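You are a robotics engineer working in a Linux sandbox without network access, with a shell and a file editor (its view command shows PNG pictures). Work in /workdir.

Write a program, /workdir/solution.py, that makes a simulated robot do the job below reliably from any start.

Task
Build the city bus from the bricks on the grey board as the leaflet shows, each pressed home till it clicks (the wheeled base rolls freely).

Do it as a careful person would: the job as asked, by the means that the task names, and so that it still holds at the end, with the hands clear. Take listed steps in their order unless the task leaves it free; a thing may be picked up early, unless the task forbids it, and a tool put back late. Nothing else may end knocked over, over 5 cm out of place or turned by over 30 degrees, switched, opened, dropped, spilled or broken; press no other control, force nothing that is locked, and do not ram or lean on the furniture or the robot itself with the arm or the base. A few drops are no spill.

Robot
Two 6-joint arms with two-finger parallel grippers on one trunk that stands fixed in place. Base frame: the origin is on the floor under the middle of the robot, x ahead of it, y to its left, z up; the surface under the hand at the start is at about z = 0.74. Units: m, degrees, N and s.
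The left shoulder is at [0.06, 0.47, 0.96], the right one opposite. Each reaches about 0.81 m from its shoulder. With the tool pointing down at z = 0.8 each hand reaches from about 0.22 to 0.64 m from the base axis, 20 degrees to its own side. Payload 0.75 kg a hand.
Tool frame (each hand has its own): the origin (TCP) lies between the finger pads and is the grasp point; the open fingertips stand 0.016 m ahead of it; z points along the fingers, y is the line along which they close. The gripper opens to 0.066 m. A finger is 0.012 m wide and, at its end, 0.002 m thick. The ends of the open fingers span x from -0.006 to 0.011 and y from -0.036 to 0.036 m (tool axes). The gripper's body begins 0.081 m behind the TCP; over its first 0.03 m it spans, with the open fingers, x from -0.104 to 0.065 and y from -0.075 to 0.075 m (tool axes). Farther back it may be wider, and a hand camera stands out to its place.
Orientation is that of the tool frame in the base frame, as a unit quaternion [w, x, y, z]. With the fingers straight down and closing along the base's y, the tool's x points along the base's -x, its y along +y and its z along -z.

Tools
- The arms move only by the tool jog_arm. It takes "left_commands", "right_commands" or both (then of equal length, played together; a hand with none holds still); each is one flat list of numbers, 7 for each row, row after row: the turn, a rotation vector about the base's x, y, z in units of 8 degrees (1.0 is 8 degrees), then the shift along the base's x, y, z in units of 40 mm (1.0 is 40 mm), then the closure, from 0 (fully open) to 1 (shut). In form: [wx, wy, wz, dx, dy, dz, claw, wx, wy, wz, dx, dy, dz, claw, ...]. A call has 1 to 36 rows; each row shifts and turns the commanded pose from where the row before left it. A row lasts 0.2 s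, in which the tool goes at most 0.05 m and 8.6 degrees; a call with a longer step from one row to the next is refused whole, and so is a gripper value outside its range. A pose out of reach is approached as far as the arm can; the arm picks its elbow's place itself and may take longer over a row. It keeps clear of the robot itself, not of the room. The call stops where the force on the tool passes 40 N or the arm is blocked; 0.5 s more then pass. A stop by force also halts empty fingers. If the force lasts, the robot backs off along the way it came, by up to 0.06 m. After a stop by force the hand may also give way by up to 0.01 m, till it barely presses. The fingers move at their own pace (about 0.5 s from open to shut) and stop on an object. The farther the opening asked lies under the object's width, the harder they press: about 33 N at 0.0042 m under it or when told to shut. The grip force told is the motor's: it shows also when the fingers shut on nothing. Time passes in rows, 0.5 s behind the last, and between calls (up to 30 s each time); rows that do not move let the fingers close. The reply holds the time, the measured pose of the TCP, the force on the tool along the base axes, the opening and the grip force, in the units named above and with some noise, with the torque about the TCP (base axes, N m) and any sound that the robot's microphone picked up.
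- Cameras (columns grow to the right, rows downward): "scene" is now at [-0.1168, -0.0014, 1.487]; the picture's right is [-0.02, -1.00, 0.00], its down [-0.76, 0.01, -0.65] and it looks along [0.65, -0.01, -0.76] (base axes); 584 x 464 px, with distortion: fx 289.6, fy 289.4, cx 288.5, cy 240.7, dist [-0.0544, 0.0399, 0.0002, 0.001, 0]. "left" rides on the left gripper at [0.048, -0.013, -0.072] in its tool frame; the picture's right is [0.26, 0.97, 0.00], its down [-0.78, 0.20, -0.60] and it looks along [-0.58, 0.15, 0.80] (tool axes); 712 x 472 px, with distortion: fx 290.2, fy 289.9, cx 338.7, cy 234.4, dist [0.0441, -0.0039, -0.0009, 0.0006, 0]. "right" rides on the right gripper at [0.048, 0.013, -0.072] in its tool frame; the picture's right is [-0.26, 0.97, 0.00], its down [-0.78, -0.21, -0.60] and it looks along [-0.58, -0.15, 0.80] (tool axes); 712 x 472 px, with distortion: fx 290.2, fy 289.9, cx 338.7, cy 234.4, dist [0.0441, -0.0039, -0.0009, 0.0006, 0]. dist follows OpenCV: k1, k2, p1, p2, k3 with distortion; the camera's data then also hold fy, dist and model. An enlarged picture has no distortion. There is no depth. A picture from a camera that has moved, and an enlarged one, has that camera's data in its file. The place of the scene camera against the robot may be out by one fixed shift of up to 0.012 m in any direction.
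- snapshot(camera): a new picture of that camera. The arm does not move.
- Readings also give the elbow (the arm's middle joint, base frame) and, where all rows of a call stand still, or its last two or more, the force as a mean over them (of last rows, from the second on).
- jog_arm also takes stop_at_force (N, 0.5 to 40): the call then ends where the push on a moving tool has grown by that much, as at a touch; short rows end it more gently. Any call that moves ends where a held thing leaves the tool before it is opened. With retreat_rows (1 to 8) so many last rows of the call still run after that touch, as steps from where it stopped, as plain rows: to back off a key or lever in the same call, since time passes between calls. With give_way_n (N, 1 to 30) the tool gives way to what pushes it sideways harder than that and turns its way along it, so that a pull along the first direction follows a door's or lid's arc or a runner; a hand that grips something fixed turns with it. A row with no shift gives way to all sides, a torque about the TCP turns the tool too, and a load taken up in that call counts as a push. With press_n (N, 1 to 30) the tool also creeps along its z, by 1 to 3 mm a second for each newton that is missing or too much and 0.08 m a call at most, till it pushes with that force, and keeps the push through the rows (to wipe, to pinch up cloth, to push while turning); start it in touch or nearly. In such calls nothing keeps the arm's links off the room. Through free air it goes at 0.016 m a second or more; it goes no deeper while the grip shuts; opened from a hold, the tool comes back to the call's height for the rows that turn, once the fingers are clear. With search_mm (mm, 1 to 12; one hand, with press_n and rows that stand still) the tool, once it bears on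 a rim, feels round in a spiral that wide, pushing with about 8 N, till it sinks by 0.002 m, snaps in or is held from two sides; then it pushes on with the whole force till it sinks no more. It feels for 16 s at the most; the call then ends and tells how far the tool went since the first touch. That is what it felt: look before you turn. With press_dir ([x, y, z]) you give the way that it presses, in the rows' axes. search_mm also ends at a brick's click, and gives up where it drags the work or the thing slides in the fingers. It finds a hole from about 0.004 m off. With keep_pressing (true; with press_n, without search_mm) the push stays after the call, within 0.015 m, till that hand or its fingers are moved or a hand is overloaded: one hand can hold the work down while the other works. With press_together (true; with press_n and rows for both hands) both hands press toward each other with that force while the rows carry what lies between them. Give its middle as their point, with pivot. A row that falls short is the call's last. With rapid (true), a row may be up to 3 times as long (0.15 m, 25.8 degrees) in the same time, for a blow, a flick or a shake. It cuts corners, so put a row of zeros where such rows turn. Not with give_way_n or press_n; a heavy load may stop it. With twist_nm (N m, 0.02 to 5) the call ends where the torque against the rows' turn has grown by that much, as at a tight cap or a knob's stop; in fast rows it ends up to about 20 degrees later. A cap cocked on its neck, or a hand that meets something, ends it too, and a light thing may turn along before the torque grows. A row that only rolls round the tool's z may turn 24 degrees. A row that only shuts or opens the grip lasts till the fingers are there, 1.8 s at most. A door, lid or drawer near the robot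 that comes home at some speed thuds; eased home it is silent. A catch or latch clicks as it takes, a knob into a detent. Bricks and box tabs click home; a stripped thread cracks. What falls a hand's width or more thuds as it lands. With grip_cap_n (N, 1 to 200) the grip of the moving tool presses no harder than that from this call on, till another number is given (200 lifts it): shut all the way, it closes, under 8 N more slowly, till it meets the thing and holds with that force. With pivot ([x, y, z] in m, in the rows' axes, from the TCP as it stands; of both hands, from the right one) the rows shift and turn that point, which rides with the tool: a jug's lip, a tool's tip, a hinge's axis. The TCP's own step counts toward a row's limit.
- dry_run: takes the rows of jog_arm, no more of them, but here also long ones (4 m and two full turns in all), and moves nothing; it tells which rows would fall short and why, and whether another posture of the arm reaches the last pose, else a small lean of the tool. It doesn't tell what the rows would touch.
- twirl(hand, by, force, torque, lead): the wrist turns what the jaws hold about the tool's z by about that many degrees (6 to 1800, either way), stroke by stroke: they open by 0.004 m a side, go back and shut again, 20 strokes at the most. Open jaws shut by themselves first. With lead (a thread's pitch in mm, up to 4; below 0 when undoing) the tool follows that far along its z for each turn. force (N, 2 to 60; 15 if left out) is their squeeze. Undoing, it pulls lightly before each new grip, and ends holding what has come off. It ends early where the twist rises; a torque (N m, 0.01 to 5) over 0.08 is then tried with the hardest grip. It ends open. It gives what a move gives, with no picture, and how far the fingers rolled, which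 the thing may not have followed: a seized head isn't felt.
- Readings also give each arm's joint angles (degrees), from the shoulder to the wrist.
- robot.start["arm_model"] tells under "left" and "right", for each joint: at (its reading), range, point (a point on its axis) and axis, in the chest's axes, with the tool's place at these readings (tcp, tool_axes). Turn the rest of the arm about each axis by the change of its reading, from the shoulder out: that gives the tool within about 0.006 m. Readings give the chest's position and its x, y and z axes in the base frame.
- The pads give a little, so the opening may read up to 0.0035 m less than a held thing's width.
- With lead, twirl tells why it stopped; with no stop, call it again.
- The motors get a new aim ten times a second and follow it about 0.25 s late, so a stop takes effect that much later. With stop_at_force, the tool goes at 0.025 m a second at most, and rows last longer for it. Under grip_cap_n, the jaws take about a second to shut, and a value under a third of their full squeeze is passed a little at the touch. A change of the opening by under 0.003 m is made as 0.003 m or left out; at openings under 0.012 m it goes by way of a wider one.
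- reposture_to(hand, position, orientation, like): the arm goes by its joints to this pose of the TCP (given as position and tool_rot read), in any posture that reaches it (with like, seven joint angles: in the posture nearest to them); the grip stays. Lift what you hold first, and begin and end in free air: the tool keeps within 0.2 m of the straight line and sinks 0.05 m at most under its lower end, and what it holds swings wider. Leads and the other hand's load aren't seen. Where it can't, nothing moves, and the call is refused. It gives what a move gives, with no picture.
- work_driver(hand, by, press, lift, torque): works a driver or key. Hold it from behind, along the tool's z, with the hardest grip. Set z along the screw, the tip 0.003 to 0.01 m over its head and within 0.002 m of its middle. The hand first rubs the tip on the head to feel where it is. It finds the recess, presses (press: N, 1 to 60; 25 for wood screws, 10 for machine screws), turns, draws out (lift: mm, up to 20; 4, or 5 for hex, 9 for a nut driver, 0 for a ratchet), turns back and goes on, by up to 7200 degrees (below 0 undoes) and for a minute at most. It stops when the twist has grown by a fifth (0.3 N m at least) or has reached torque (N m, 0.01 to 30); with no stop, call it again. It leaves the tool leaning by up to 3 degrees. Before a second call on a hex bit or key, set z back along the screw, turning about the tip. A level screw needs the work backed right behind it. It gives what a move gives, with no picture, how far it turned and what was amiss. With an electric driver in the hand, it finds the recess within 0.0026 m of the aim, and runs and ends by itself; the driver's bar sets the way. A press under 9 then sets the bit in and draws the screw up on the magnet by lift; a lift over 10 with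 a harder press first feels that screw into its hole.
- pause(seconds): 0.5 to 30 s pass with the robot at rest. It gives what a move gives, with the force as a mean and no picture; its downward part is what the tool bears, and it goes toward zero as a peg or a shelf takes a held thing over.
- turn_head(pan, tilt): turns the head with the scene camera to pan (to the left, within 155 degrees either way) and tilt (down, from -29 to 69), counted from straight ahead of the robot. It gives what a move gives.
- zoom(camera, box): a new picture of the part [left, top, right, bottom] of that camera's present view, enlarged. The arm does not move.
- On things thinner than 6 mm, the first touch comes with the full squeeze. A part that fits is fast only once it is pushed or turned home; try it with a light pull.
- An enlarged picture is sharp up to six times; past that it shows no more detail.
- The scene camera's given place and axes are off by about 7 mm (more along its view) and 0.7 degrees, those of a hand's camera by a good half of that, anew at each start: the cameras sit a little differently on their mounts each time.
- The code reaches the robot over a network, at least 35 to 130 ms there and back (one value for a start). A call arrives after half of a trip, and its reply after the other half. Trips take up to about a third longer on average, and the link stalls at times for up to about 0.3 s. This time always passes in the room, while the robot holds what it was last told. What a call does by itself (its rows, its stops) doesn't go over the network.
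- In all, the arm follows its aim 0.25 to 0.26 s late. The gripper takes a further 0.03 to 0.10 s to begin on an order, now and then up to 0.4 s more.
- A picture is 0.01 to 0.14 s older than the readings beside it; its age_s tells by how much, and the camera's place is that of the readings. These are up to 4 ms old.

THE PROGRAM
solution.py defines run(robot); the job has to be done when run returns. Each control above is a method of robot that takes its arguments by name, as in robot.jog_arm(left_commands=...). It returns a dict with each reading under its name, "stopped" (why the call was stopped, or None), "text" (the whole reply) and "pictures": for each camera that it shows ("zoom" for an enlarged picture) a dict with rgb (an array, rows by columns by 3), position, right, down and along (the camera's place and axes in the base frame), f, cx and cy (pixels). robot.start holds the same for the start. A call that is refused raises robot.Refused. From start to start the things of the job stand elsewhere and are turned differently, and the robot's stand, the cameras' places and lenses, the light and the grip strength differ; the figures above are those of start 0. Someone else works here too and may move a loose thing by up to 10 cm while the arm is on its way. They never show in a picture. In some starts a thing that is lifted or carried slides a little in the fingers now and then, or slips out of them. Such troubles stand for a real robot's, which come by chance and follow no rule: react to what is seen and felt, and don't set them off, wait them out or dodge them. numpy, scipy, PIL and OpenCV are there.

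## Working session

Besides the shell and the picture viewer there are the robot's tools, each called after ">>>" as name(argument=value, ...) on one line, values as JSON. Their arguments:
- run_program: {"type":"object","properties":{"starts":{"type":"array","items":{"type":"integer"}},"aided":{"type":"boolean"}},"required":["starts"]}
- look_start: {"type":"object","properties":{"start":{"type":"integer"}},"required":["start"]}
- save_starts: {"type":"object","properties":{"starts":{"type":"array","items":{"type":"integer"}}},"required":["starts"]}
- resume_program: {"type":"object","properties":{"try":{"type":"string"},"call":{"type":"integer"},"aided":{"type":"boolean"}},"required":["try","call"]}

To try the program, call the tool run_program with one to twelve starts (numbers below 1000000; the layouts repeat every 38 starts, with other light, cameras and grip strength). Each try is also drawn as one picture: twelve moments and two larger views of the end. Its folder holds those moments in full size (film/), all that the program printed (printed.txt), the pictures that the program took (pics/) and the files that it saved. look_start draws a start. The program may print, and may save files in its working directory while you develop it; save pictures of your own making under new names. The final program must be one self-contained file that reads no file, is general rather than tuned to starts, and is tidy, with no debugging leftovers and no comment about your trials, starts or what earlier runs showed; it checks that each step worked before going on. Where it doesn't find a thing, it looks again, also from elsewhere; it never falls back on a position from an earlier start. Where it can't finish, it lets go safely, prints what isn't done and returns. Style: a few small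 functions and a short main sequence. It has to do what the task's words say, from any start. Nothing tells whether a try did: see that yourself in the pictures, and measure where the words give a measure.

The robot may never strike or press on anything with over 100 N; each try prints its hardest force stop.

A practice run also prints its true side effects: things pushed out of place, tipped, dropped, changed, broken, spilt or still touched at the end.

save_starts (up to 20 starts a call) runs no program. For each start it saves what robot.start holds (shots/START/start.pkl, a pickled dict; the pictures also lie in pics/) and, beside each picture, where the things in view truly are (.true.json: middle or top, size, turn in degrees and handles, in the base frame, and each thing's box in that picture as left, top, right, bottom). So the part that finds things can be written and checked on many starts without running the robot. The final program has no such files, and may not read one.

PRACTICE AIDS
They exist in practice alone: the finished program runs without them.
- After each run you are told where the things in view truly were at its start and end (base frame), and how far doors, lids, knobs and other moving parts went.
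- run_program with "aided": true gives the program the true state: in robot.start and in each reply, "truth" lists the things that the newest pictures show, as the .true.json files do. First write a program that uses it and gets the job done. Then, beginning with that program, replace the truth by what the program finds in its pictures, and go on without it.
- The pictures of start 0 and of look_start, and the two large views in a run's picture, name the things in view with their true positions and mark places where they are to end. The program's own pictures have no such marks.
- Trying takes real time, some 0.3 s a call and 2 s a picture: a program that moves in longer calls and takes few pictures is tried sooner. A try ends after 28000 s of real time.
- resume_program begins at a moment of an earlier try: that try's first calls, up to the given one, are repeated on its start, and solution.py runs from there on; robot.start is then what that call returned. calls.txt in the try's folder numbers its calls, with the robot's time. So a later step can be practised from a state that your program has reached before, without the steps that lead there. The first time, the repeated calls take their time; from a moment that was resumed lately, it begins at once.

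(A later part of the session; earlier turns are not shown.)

View /workdir/tmp/a.png

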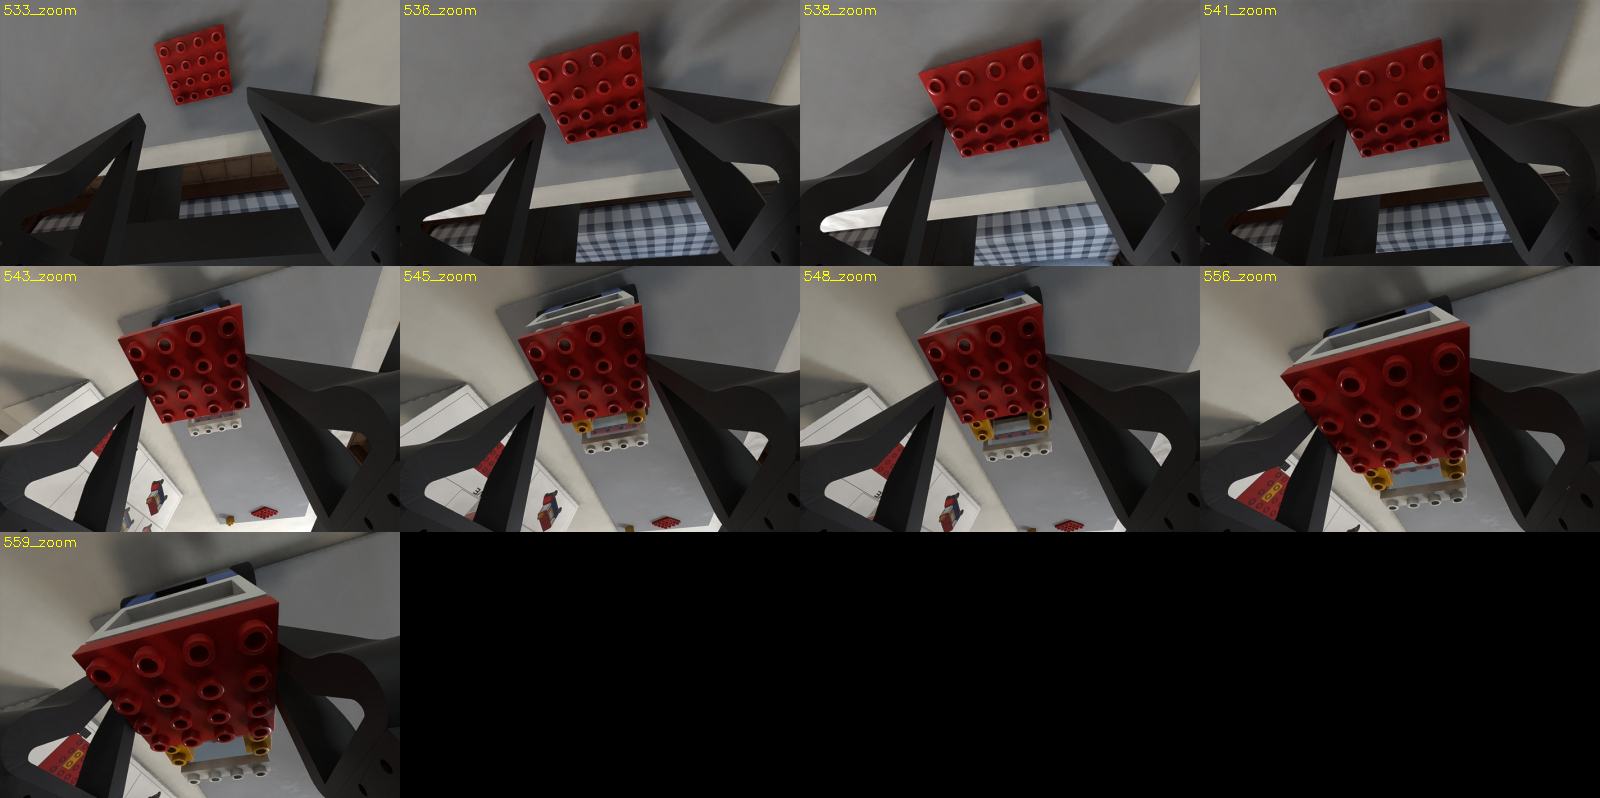

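View /workdir/runs/021_start25/film.png

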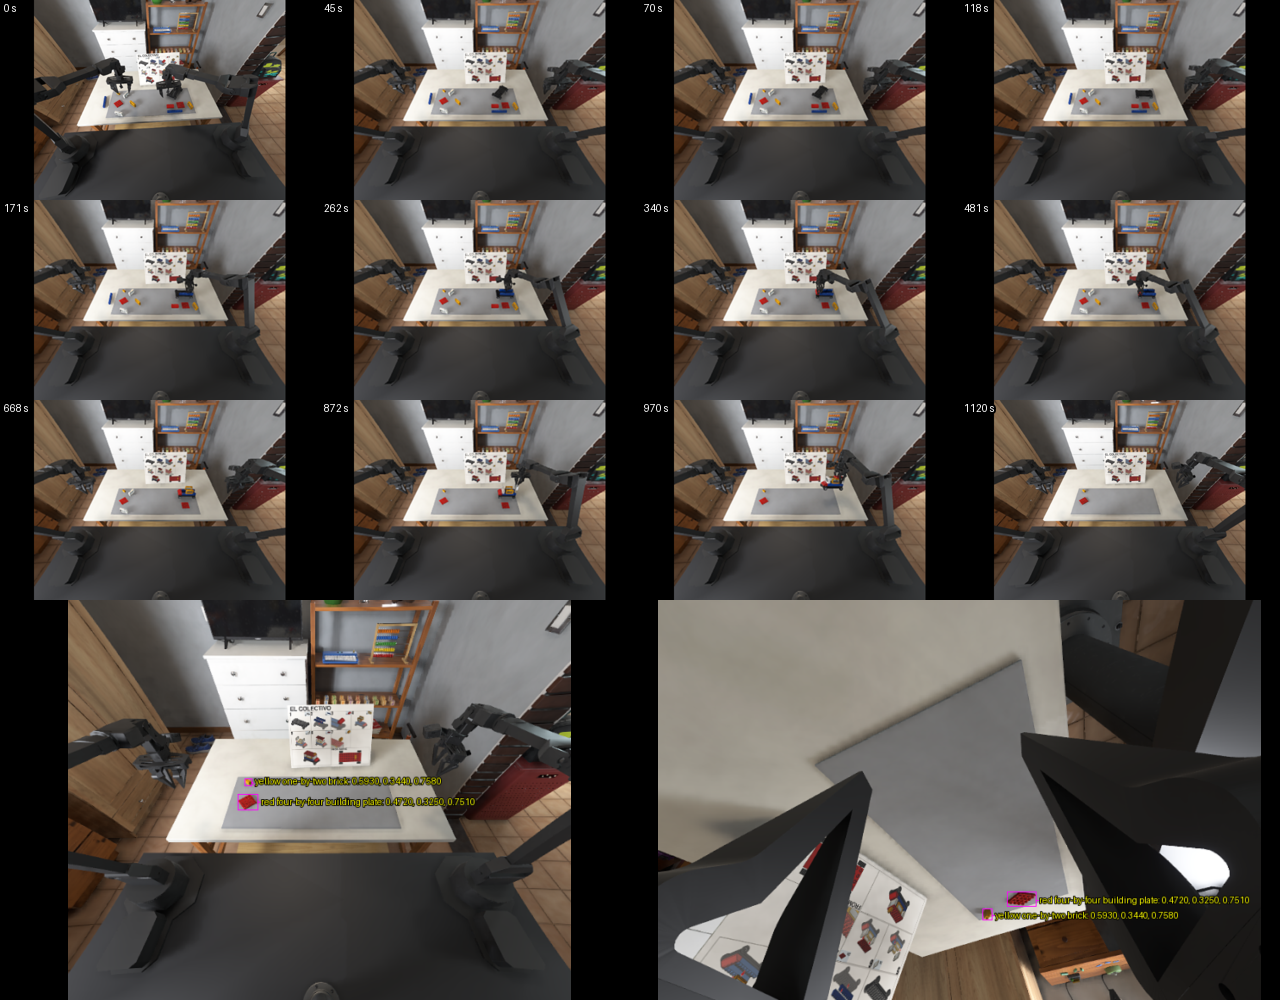

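```bash
cd /workdir && wc -l src/* && cat mk.sh
```

```text
   77 src/a_geom.py
  230 src/b_shapes.py
  188 src/c_view.py
  200 src/d_arm.py
  171 src/e_survey.py
  249 src/f_plan.py
  217 src/g_skills.py
  109 src/h_main.py
 1441 total
#!/bin/bash
cd /workdir; cat src/*.py "$@" > solution.py; python -c "exec(open('/workdir/solution.py').read())" && wc -l solution.py; rm -f trace.txt log.pkl
```

```bash
cd /workdir && cat src/a_geom.py src/b_shapes.py src/c_view.py
```

```text
"""Builds the city bus of the leaflet, brick by brick, guided by the cameras.

Before every move the head's camera finds the pieces by fitting their edges. The right hand builds; the left one
brings over what lies out of its reach, and either stands up a piece that lies on its side. A hand's own camera
steers it onto a piece and the piece onto its studs, where it is pressed until the click is heard.
Lengths are in m, angles in degrees, forces in N; poses are 4x4 matrices.
"""
import copy
import itertools
from collections import Counter
from contextlib import contextmanager, suppress
from dataclasses import dataclass, field
from functools import partial
from operator import itemgetter

import cv2
import numpy as np
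from numpy.linalg import inv, norm
from scipy.spatial import ConvexHull, KDTree
from scipy.spatial.transform import Rotation

X, Y, Z = np.eye(3)


class Setback(Exception):
    """A step did not go as planned."""


# ---------------------------------------------------------------- poses

def frame(shift=(0, 0, 0), turn=(0, 0, 0)):
    """A 4x4 pose from a shift (m) and a rotation vector (degrees)."""
    pose = np.eye(4)
    pose[:3, :3] = cv2.Rodrigues(np.radians(np.asarray(turn, float)))[0]
    pose[:3, 3] = shift
    return pose


def turn_of(pose):
    return Rotation.from_matrix(pose[:3, :3]).as_rotvec(degrees=True)


def carry(pose, points):
    return np.asarray(points) @ pose[:3, :3].T + pose[:3, 3]


def gap(start, end):
    """The shift and the turn, in the outer axes, that lead from one pose to another."""
    return end[:3, 3] - start[:3, 3], turn_of(end[:3, :3] @ start[:3, :3].T)


def moved(pose, shift=(0, 0, 0), turn=(0, 0, 0), about=None):
    """A pose turned about a point (its origin by default) and shifted, in the outer axes."""
    about = pose[:3, 3] if about is None else np.asarray(about)
    return frame(about + shift, turn) @ frame(-about) @ pose


def unit(vectors):
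    return vectors / np.maximum(norm(vectors, axis=-1, keepdims=True), 1e-12)


def lattice(*ranges):
    return np.array(list(itertools.product(*ranges)))


QUARTER_TURNS = [frame(turn=turn) for turn in Rotation.create_group("O").as_rotvec(degrees=True)]


def uppermost(pose):
    """The one of a pose's own six directions that points up most."""
    return max(QUARTER_TURNS, key=lambda turn: pose[2] @ turn[:, 2])[:3, 2].round()


def levelled(pose):
    return moved(pose, turn=np.degrees(np.cross(pose[:3, :3] @ uppermost(pose), Z)))


# ---------------------------------------------------------------- shapes

PITCH, BRICK, PLATE, PLAY = 0.016, 0.0192, 0.0064, 0.0002
STUD_HEIGHT, STUD_RADIUS, STUD_BORE = 0.0042, 0.0047, 0.0029
DECK = 0.032  # top of the wheeled base, without its studs
SPACING = 0.0015  # between the samples of an edge


def segment(start, end):
    """Samples (point, tangent) along a straight edge."""
    start, end = np.asarray(start, float), np.asarray(end, float)
    count = max(2, round(norm(end - start) / SPACING))
    points = start + np.outer((np.arange(count) + 0.5) / count, end - start)
    return np.stack([points, np.tile(unit(end - start), (count, 1))], 1)


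def outline(corners):
    return np.concatenate([segment(a, b) for a, b in zip(corners, np.roll(corners, -1, 0))])


def circle(centre, radius, count, first=X, second=Y):
    angle = (np.arange(count)[:, None] + 0.5) * 2 * np.pi / count
    outward = np.cos(angle) * first + np.sin(angle) * second
    return np.stack([centre + radius * outward, np.cos(angle) * second - np.sin(angle) * first], 1)


class Shape:
    """Edges to look for in a picture, and convex bodies (face planes, a ball round each) that can hide them."""

    def __init__(self, edges=(), planes=(), balls=()):
        self.edges = np.concatenate([np.empty((0, 2, 3)), *edges])
        self.planes, self.balls = np.reshape(planes, (-1, 10, 4)), np.reshape(balls, (-1, 4))
        self.points = self.edges[:, 0]

    def __add__(self, other):
        return Shape([self.edges, other.edges], np.r_[self.planes, other.planes], np.r_[self.balls, other.balls])

    def at(self, pose):
        edges = np.stack([carry(pose, self.points), self.edges[:, 1] @ pose[:3, :3].T], 1)
        return Shape([edges], self.planes @ inv(pose), np.c_[carry(pose, self.balls[:, :3]), self.balls[:, 3]])

    def box(self):
        """Middle and size."""
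        return (self.points.min(0) + self.points.max(0)) / 2, np.ptp(self.points, axis=0)

    def hides(self, eye, points):
        """Which points lie behind one of the bodies, or all but graze it, seen from the eye."""
        centres = self.balls[:, :3] - eye
        passes = (centres ** 2).sum(1) - (unit(points - eye) @ centres.T) ** 2
        point, body = np.nonzero(passes < self.balls[:, 3] ** 2)
        height = (self.planes[body, :, :3] @ points[point, :, None])[..., 0] + self.planes[body, :, 3] + 0.0001
        rise = (self.planes @ (*eye, 1))[body] - height - 0.05 * norm(points[point] - eye, axis=1)[:, None]
        enters, leaves = np.where(rise < 0, -height / rise, 0).max(1), np.where(rise > 0, -height / rise, 1).min(1)
        return np.bincount(point[enters < leaves], minlength=len(points)) > 0


def solid(edges, corners):
    planes = np.unique(ConvexHull(corners).equations.round(6), axis=0)
    centre = corners.mean(0)
    return Shape(edges, np.resize(planes, (10, 4)), [*centre, norm(corners - centre, axis=1).max()])


def prism(profile, length):
    """A (y, z) profile drawn out along x."""
    near, far = (np.array([(side * length / 2, y, z) for y, z in profile]) for side in (-1, 1))
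    edges = [outline(near), outline(far)] + [segment(a, b) for a, b in zip(near, far)]
    return solid(edges, np.vstack([near, far]))


def block(columns, rows, top, bottom=0.0):
    half = rows * PITCH / 2 - PLAY
    return prism([(-half, bottom), (half, bottom), (half, top), (-half, top)], columns * PITCH - 2 * PLAY)


def stud_places(columns, rows):
    return PITCH * (lattice(range(columns), range(rows), [0]) - ((columns - 1) / 2, (rows - 1) / 2, 0))


def studs(columns, rows, level, aside=0.0):
    top = STUD_HEIGHT * Z
    rings = [circle(top, STUD_RADIUS, 16), circle(top, STUD_BORE, 14), circle(0 * Z, STUD_RADIUS, 12)]
    corners = np.vstack([circle(end, STUD_RADIUS, 8)[:, 0] for end in (top, -0.001 * Z)])
    stud = solid(rings, corners)
    return sum((stud.at(frame(place + (0, aside, level))) for place in stud_places(columns, rows)), Shape())


def hollow(columns, rows):
    """The inner rim of an underside and the posts in it."""
    rim = (stud_places(columns, rows).max(0) + STUD_RADIUS) * [(1, 1, 0), (1, -1, 0), (-1, -1, 0), (-1, 1, 0)]
    radius = PITCH / 2 * np.sqrt(min(rows, 2)) - STUD_RADIUS
    return Shape([outline(rim)] + [circle(place, radius, 18) for place in stud_places(columns - 1, max(rows - 1, 1))])


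def brick_shape(columns, rows, height):
    return block(columns, rows, height) + studs(columns, rows, height) + hollow(columns, rows)


def window_shape():
    opening = [(-0.0265, 0.0065), (0.0265, 0.0065), (0.0265, 0.0325), (-0.0265, 0.0325)]
    faces = [outline([(x, side * (PITCH / 2 - PLAY), z) for x, z in opening]) for side in (-1, 1)]
    return brick_shape(4, 1, 2 * BRICK) + Shape(faces)


def slope_shape():
    half = PITCH - PLAY
    profile = [(-half, 0), (half, 0), (half, BRICK), (0, BRICK), (-half, 0.0064)]
    return prism(profile, 4 * PITCH - 2 * PLAY) + studs(4, 1, BRICK, PITCH / 2) + hollow(4, 2)


def base_shape():
    hubs = (-0.0065 * Y, 0.0065 * Y)
    corners = np.vstack([circle(hub, 0.014, 8, X, Z)[:, 0] for hub in hubs])
    wheel = solid([circle(hub, 0.014, 40, X, Z) for hub in hubs], corners)
    wheels = (wheel.at(frame(place)) for place in lattice((-0.065, 0.065), (-0.040, 0.040), [0.014]))
    return sum(wheels, block(10, 4, DECK, BRICK) + studs(10, 4, DECK))


def on_fingers(points, width):
    """Points given in mm on one finger, in the tool's frame, for both fingers."""
    return [(np.array(points) / 1000 + Y * width / 2) * (1, side, 1) for side in (-1, 1)]


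def finger_shape(width):
    """The edges of the fingers that the hand's camera sees."""
    rims = [((8.0, 0, 16.5), (-1.66, 0, 16.45)), ((-1.66, 0, 16.45), (-14.8, 3.62, -20)),
            ((7.93, 1.9, 17.13), (13.0, 12.64, -8))]
    return Shape([segment(*ends) for rim in rims for ends in on_fingers(rim, width)])


def finger_hulls(width):
    """Corners of convex bodies round the two blades and the two knuckles."""
    blade = [(9.2, -0.6, 17.5), (9.2, 2.6, 17.5), (-2.4, -0.6, 17.5), (-2.4, 2.6, 17.5),
             (21.5, 5, -45), (21.5, 29, -45), (-25, 5, -45), (-25, 20, -45)]
    knuckle = [(30, 5, -47), (30, 26, -47), (34, 5, -58), (34, 28, -58), (15, 5, -38), (15, 28, -38),
               (-27, 5, -45), (-27, 5, -66), (-27, 28, -66), (33, 5, -66), (33, 28, -66)]
    return on_fingers(blade, width) + on_fingers(knuckle, width)


# ---------------------------------------------------------------- the leaflet

@dataclass(eq=False)
class Kind:
    """A sort of piece, with the turns that leave it looking the same, the push (N) that it bears in the fingers,
    and the height over its seat below which it has caught the studs."""
    colour: str
    name: str
    shape: Shape
    turns: tuple = (0, 180)
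    wheeled: bool = False
    bears: int = 36
    caught: float = 0.0043

    def __str__(self):
        return f"the {self.colour} {self.name}"

    def handle(self):
        """Middle and size of the box that the fingers take."""
        return (block(10, 4, DECK, BRICK) if self.wheeled else self.shape).box()


@dataclass(eq=False)
class Thing:
    kind: Kind
    pose: np.ndarray

    def body(self):
        return self.kind.shape.at(self.pose)

    def middle(self):
        return carry(self.pose, self.kind.shape.box()[0])


HUES = {"red": 0, "yellow": 23, "blue": 110}
BASE = Kind("black", "wheeled base", base_shape(), wheeled=True)
BEAM = Kind("blue", "1x8 brick", brick_shape(8, 1, BRICK))
BONNET = Kind("red", "sloped brick", slope_shape(), (0,))
SIDE_WINDOW = Kind("yellow", "window", window_shape(), bears=22, caught=0.0035)
END_WINDOW = Kind("white", "window", window_shape(), bears=22, caught=0.0035)
ROOF = Kind("red", "4x4 plate", brick_shape(4, 4, PLATE), (0, 90, 180, 270))
SIGN = Kind("yellow", "1x2 brick", brick_shape(2, 1, BRICK), bears=22, caught=0.0035)


def slot(kind, ahead, left, above_deck, turn=0):
    """A piece in its place on the base, so many studs from the middle."""
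    return Thing(kind, frame((ahead * PITCH, left * PITCH, DECK + above_deck), turn * Z))


LEAFLET = [slot(BEAM, -1, 1.5, 0), slot(BEAM, -1, -1.5, 0),
           slot(BONNET, 4, 0, 0, 90),
           slot(SIDE_WINDOW, -1, 1.5, BRICK), slot(SIDE_WINDOW, -1, -1.5, BRICK),
           slot(END_WINDOW, 2.5, 0, BRICK, 90), slot(END_WINDOW, -4.5, 0, BRICK, 90),
           slot(ROOF, -3, 0, 3 * BRICK), slot(ROOF, 1, 0, 3 * BRICK),
           slot(SIGN, 2.5, 0, 3 * BRICK + PLATE, 90)]


def bodies(things):
    return sum((thing.body() for thing in things), Shape())


# The bus as it stands after no step, one step, two steps and so on.
BUSES = [BASE] + [Kind("black", "wheeled base", BASE.shape + bodies(LEAFLET[:step + 1]), (0,), True)
                  for step in range(len(LEAFLET))]


def parts(thing):
    """The single pieces that a thing consists of."""
    if not thing.kind.wheeled:
        return [thing]
    steps = LEAFLET[:BUSES.index(thing.kind)]
    return [Thing(BASE, thing.pose)] + [Thing(step.kind, thing.pose @ step.pose) for step in steps]


def box_of(thing, margin=0.0):
    """A box as its pose and its half sizes."""
    middle, size = thing.kind.shape.box()
    return thing.pose @ frame(middle), size / 2 + margin


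def handle_of(thing, margin=0.0):
    middle, size = thing.kind.handle()
    return thing.pose @ frame(middle), size / 2 + margin


def clearances(poses, points, boxes):
    """For each box and each pose, how near to the box the points come that ride with the pose."""
    points = np.c_[points, np.ones(len(points))].T.astype(np.float32)
    return np.array([(abs((inv(box) @ poses)[:, :3].astype(np.float32) @ points) - np.reshape(half, (-1, 1)))
                     .max(1).min(1) for box, half in boxes]).reshape(len(boxes), len(poses))


# ---------------------------------------------------------------- pictures

def sample(image, pixels):
    """Bilinear values of an image at an array (a, b, 2) of pixels."""
    return cv2.remap(image, pixels.astype(np.float32), None, cv2.INTER_LINEAR)


def tints(rgb):
    """Hue, saturation and the brightness against that of the picture's lighter parts."""
    hue, vivid, light = cv2.split(cv2.cvtColor(rgb, cv2.COLOR_RGB2HSV).astype(np.float32))
    return hue, vivid, light / np.percentile(light, 70)


def hue_gap(hue, colour):
    return abs((hue - HUES[colour] + 90) % 180 - 90)


def widened(mask, pixels):
    return cv2.dilate(np.uint8(mask), np.ones((3, 3)), iterations=pixels) > 0


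@dataclass(order=True)
class Fit:
    """A shape's pose in a picture: merit weighs all the evidence, score is the share of edges found."""
    merit: float
    score: float
    pose: np.ndarray = field(compare=False)


class View:
    """An enlarged picture, its camera's pose and the edges in it."""

    def __init__(self, reply, camera=None):
        picture = reply["pictures"]["zoom"]
        self.rgb, self.focal = picture["rgb"], picture["f"]
        self.middle = np.array([picture["cx"], picture["cy"]])
        self.camera = self.told(picture) if camera is None else camera
        self.covered = np.zeros(self.rgb.shape[:2], np.uint8)
        tones = cv2.GaussianBlur(np.sqrt(self.rgb.astype(np.float32) + 6), (0, 0), 0.8)
        across, down = (cv2.Scharr(tones, -1, *order) / 32 for order in ((1, 0), (0, 1)))
        self.edges = np.dstack([(across ** 2 - down ** 2).sum(2), 2 * (across * down).sum(2)])
        self.edges /= max(12 * np.median(norm(self.edges, axis=2)), 0.002)

    @staticmethod
    def told(picture):
        camera = frame(picture["position"])
        axes = np.transpose([picture[name] for name in ("right", "down", "along")])
        camera[:3, :3] = Rotation.from_matrix(axes).as_matrix()
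        return camera

    def project(self, points):
        local = carry(inv(self.camera), points)
        return self.focal * local[..., :2] / np.maximum(local[..., 2:], 0.002) + self.middle

    def ground(self, pixels, level):
        """The points at a given height that some pixels show."""
        flat = (np.asarray(pixels, float) - self.middle) / self.focal
        rays = flat @ self.camera[:3, :2].T + self.camera[:3, 2]
        return self.camera[:3, 3] + rays * (level - self.camera[2, 3]) / rays[..., 2:]

    def lowered(self, pose, point, level):
        """A pose slid along the line of sight until one of its points is at a level."""
        return moved(pose, self.ground(self.project(point), level) - point)

    def within(self, mask):
        """This view with only the edges in a mask."""
        part = copy.copy(self)
        part.edges = self.edges * cv2.blur(np.float32(mask), (3, 3))[..., None]
        return part

    def favouring(self, colour):
        """This view without the edges that only things of other colours make; pale ones may be glare and stay."""
        hue, vivid, light = tints(self.rgb)
        if colour in HUES:
            own = (hue_gap(hue, colour) < 12) & (vivid > 70) & (light > 0.1)
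        else:
            own = (vivid < 110) & (light > 0.3) | (colour == "black")
        other = ~own & ((vivid > 70) | (light < 0.4))
        own, other = (cv2.medianBlur(np.uint8(mask), 3) for mask in (own, other))
        return self.within(widened(own, 1) | ~widened(other, 3))

    def paint(self, mask, points, value):
        """Fills the outline of some points in a mask."""
        return cv2.fillConvexPoly(mask, cv2.convexHull(self.project(points).round().astype(np.int32)), value)

    def shows(self, pixels):
        return sample(1 - self.covered, pixels[:, None])[:, 0] > 0

    def visible(self, shape, pose, others=Shape()):
        """The edge samples of a shape that this picture should show."""
        eye, points = self.camera[:3, 3], carry(pose, shape.points)
        seen = self.shows(self.project(points))
        seen[seen] = ~(shape.at(pose) + others).hides(eye, points[seen])
        return shape.edges[seen]

    def trace(self, edges, pose):
        """Points in space, their pixels and the edges' normals in the picture."""
        points = carry(pose, edges[:, 0])
        pixels = self.project(points)
        along = unit(self.project(points + 1e-4 * edges[:, 1] @ pose[:3, :3].T) - pixels)
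        return points, pixels, along[:, ::-1] * (1, -1)

    @staticmethod
    def response(edges, pixels, normals):
        """How strongly edges with these normals show at an array (edge, trial, 2) of pixels."""
        doubled = np.stack([normals[:, 0] ** 2 - normals[:, 1] ** 2, 2 * normals.prod(1)], 1)
        return (sample(edges, pixels) @ doubled[:, :, None].astype(np.float32))[..., 0]

    def judge(self, edges, pose):
        """How well the picture shows edges right at the samples; samples that fall together count as one."""
        _, pixels, normals = self.trace(edges, pose)
        steps = np.array([-0.5, 0, 0.5, -2.5, 2.5])
        profile = self.response(self.edges, pixels[:, None] + steps[:, None] * normals[:, None], normals).clip(0)
        at, beside = profile[:, :3].max(1), profile[:, 3:].max(1)
        support = at / (at + 1 + 0.5 * beside)
        crowd = np.exp(-KDTree(pixels).query(pixels, 8)[0] ** 2 / 2.5).sum(1)
        return Fit(np.sum((support - 0.35) / crowd), support.mean(), pose)

    def refine(self, shape, start, others=Shape(), blurs=(4, 2.5, 1.5, 1), degrees=4):
        """Pulls a shape onto the picture's edges; it is free by about a centimetre and so many degrees."""
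        pose, stiffness = start, np.diag(np.repeat([0.01, degrees], 3) ** -2.0)
        for blur in blurs:
            edges = self.visible(shape, pose, others)
            if len(edges) < 20:
                return Fit(-np.inf, 0.0, start)
            for _ in range(5):
                slopes, offsets, weights = self.pulls(edges, pose, blur)
                drift = inv(start) @ pose
                push = slopes.T @ (weights * offsets) - stiffness @ np.r_[drift[:3, 3], turn_of(drift)]
                step = np.linalg.solve(slopes.T @ (weights[:, None] * slopes) + stiffness, push)
                pose = pose @ frame(step[:3], step[3:])
        return self.judge(edges, pose)

    def pulls(self, edges, pose, blur):
        """Per edge sample: pixels moved per change of pose, way to the nearest edge, and trust."""
        points, pixels, normals = self.trace(edges, pose)
        steps = np.arange(-3 * blur, 3 * blur + 0.1, 0.5)
        profile = self.response(self.edges, pixels[:, None] + steps[:, None] * normals[:, None], normals).clip(0)
        before, here, after = profile[:, :-2], profile[:, 1:-1], profile[:, 2:]
        places = steps[1:-1] + 0.25 * ((after - before) / (2 * here - before - after + 1e-9)).clip(-1, 1)
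        odds = np.where((here > before) & (here >= after), here / np.sqrt(1 + here), 0)
        odds = odds * np.exp(-0.5 * (places / blur) ** 2)
        total = odds.sum(1)
        local = np.concatenate([np.broadcast_to(np.eye(3), (len(edges), 3, 3)),
                                np.radians(np.cross(np.eye(3), edges[:, :1]))], 1)
        nudged = self.project(points[:, None] + 1e-5 * local @ pose[:3, :3].T) - pixels[:, None]
        slopes = (nudged * normals[:, None]).sum(2) / 1e-5
        return slopes, (odds * places).sum(1) / (total + 1e-9), total / (total + 1) / (8 * blur ** 2)

    def search(self, shape, poses, reach, others=Shape(), keep=4, blur=2.0):
        """The best matches when each pose is slid across the picture by up to reach (m)."""
        soft = cv2.GaussianBlur(self.edges / (1 + norm(self.edges, axis=2, keepdims=True)), (0, 0), blur)
        found = []
        for pose in poses:
            edges = self.visible(shape, pose, others)
            if len(edges) < 20:
                continue
            points, pixels, normals = self.trace(edges[::1 + len(edges) // 300], pose)
            metres = carry(inv(self.camera), points)[:, 2].mean() / self.focal
            count = np.clip(np.ceil(reach / metres / blur), 1, 85)
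            steps = np.arange(-count, count + 1) * blur
            slides = np.dstack(np.meshgrid(steps, steps))
            scores = self.response(soft, pixels[:, None] + slides.reshape(-1, 2), normals)
            scores = scores.mean(0).reshape(len(steps), -1)
            for peak in zip(*np.nonzero(scores >= cv2.dilate(scores, np.ones((5, 5))))):
                found.append((scores[peak], pose, self.camera[:3, :2] @ slides[peak] * metres))
        found.sort(key=lambda match: -match[0])
        return [moved(pose, shift) for _, pose, shift in found[:keep]]

    def find(self, shape, poses, reach, others=Shape(), keep=4):
        """The best fit near some poses, tried against its look-alikes: slightly rolled, or a stud further on."""
        def weigh(fit):
            fit.merit -= 15 * norm((np.array(poses) - fit.pose) @ (*top, 1), axis=1).min() / reach
            return fit

        top = shape.points[:, 2].max() * Z
        trials = self.search(shape, poses, reach, others, keep) + poses[:1]
        best = max(weigh(self.refine(shape, trial, others)) for trial in trials)
        hops = [moved(np.eye(4), turn=angle * axis, about=top) for angle in (-7, -3, 3, 7) for axis in (X, Y)]
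        hops += [frame(step * axis) for step in (-PITCH, PITCH) for axis in (X, Y)]
        for _ in range(4):
            rival = max(weigh(self.refine(shape, best.pose @ hop, others, (2, 1))) for hop in hops)
            if rival.merit <= best.merit + 2:
                break
            best = rival
        return best
```

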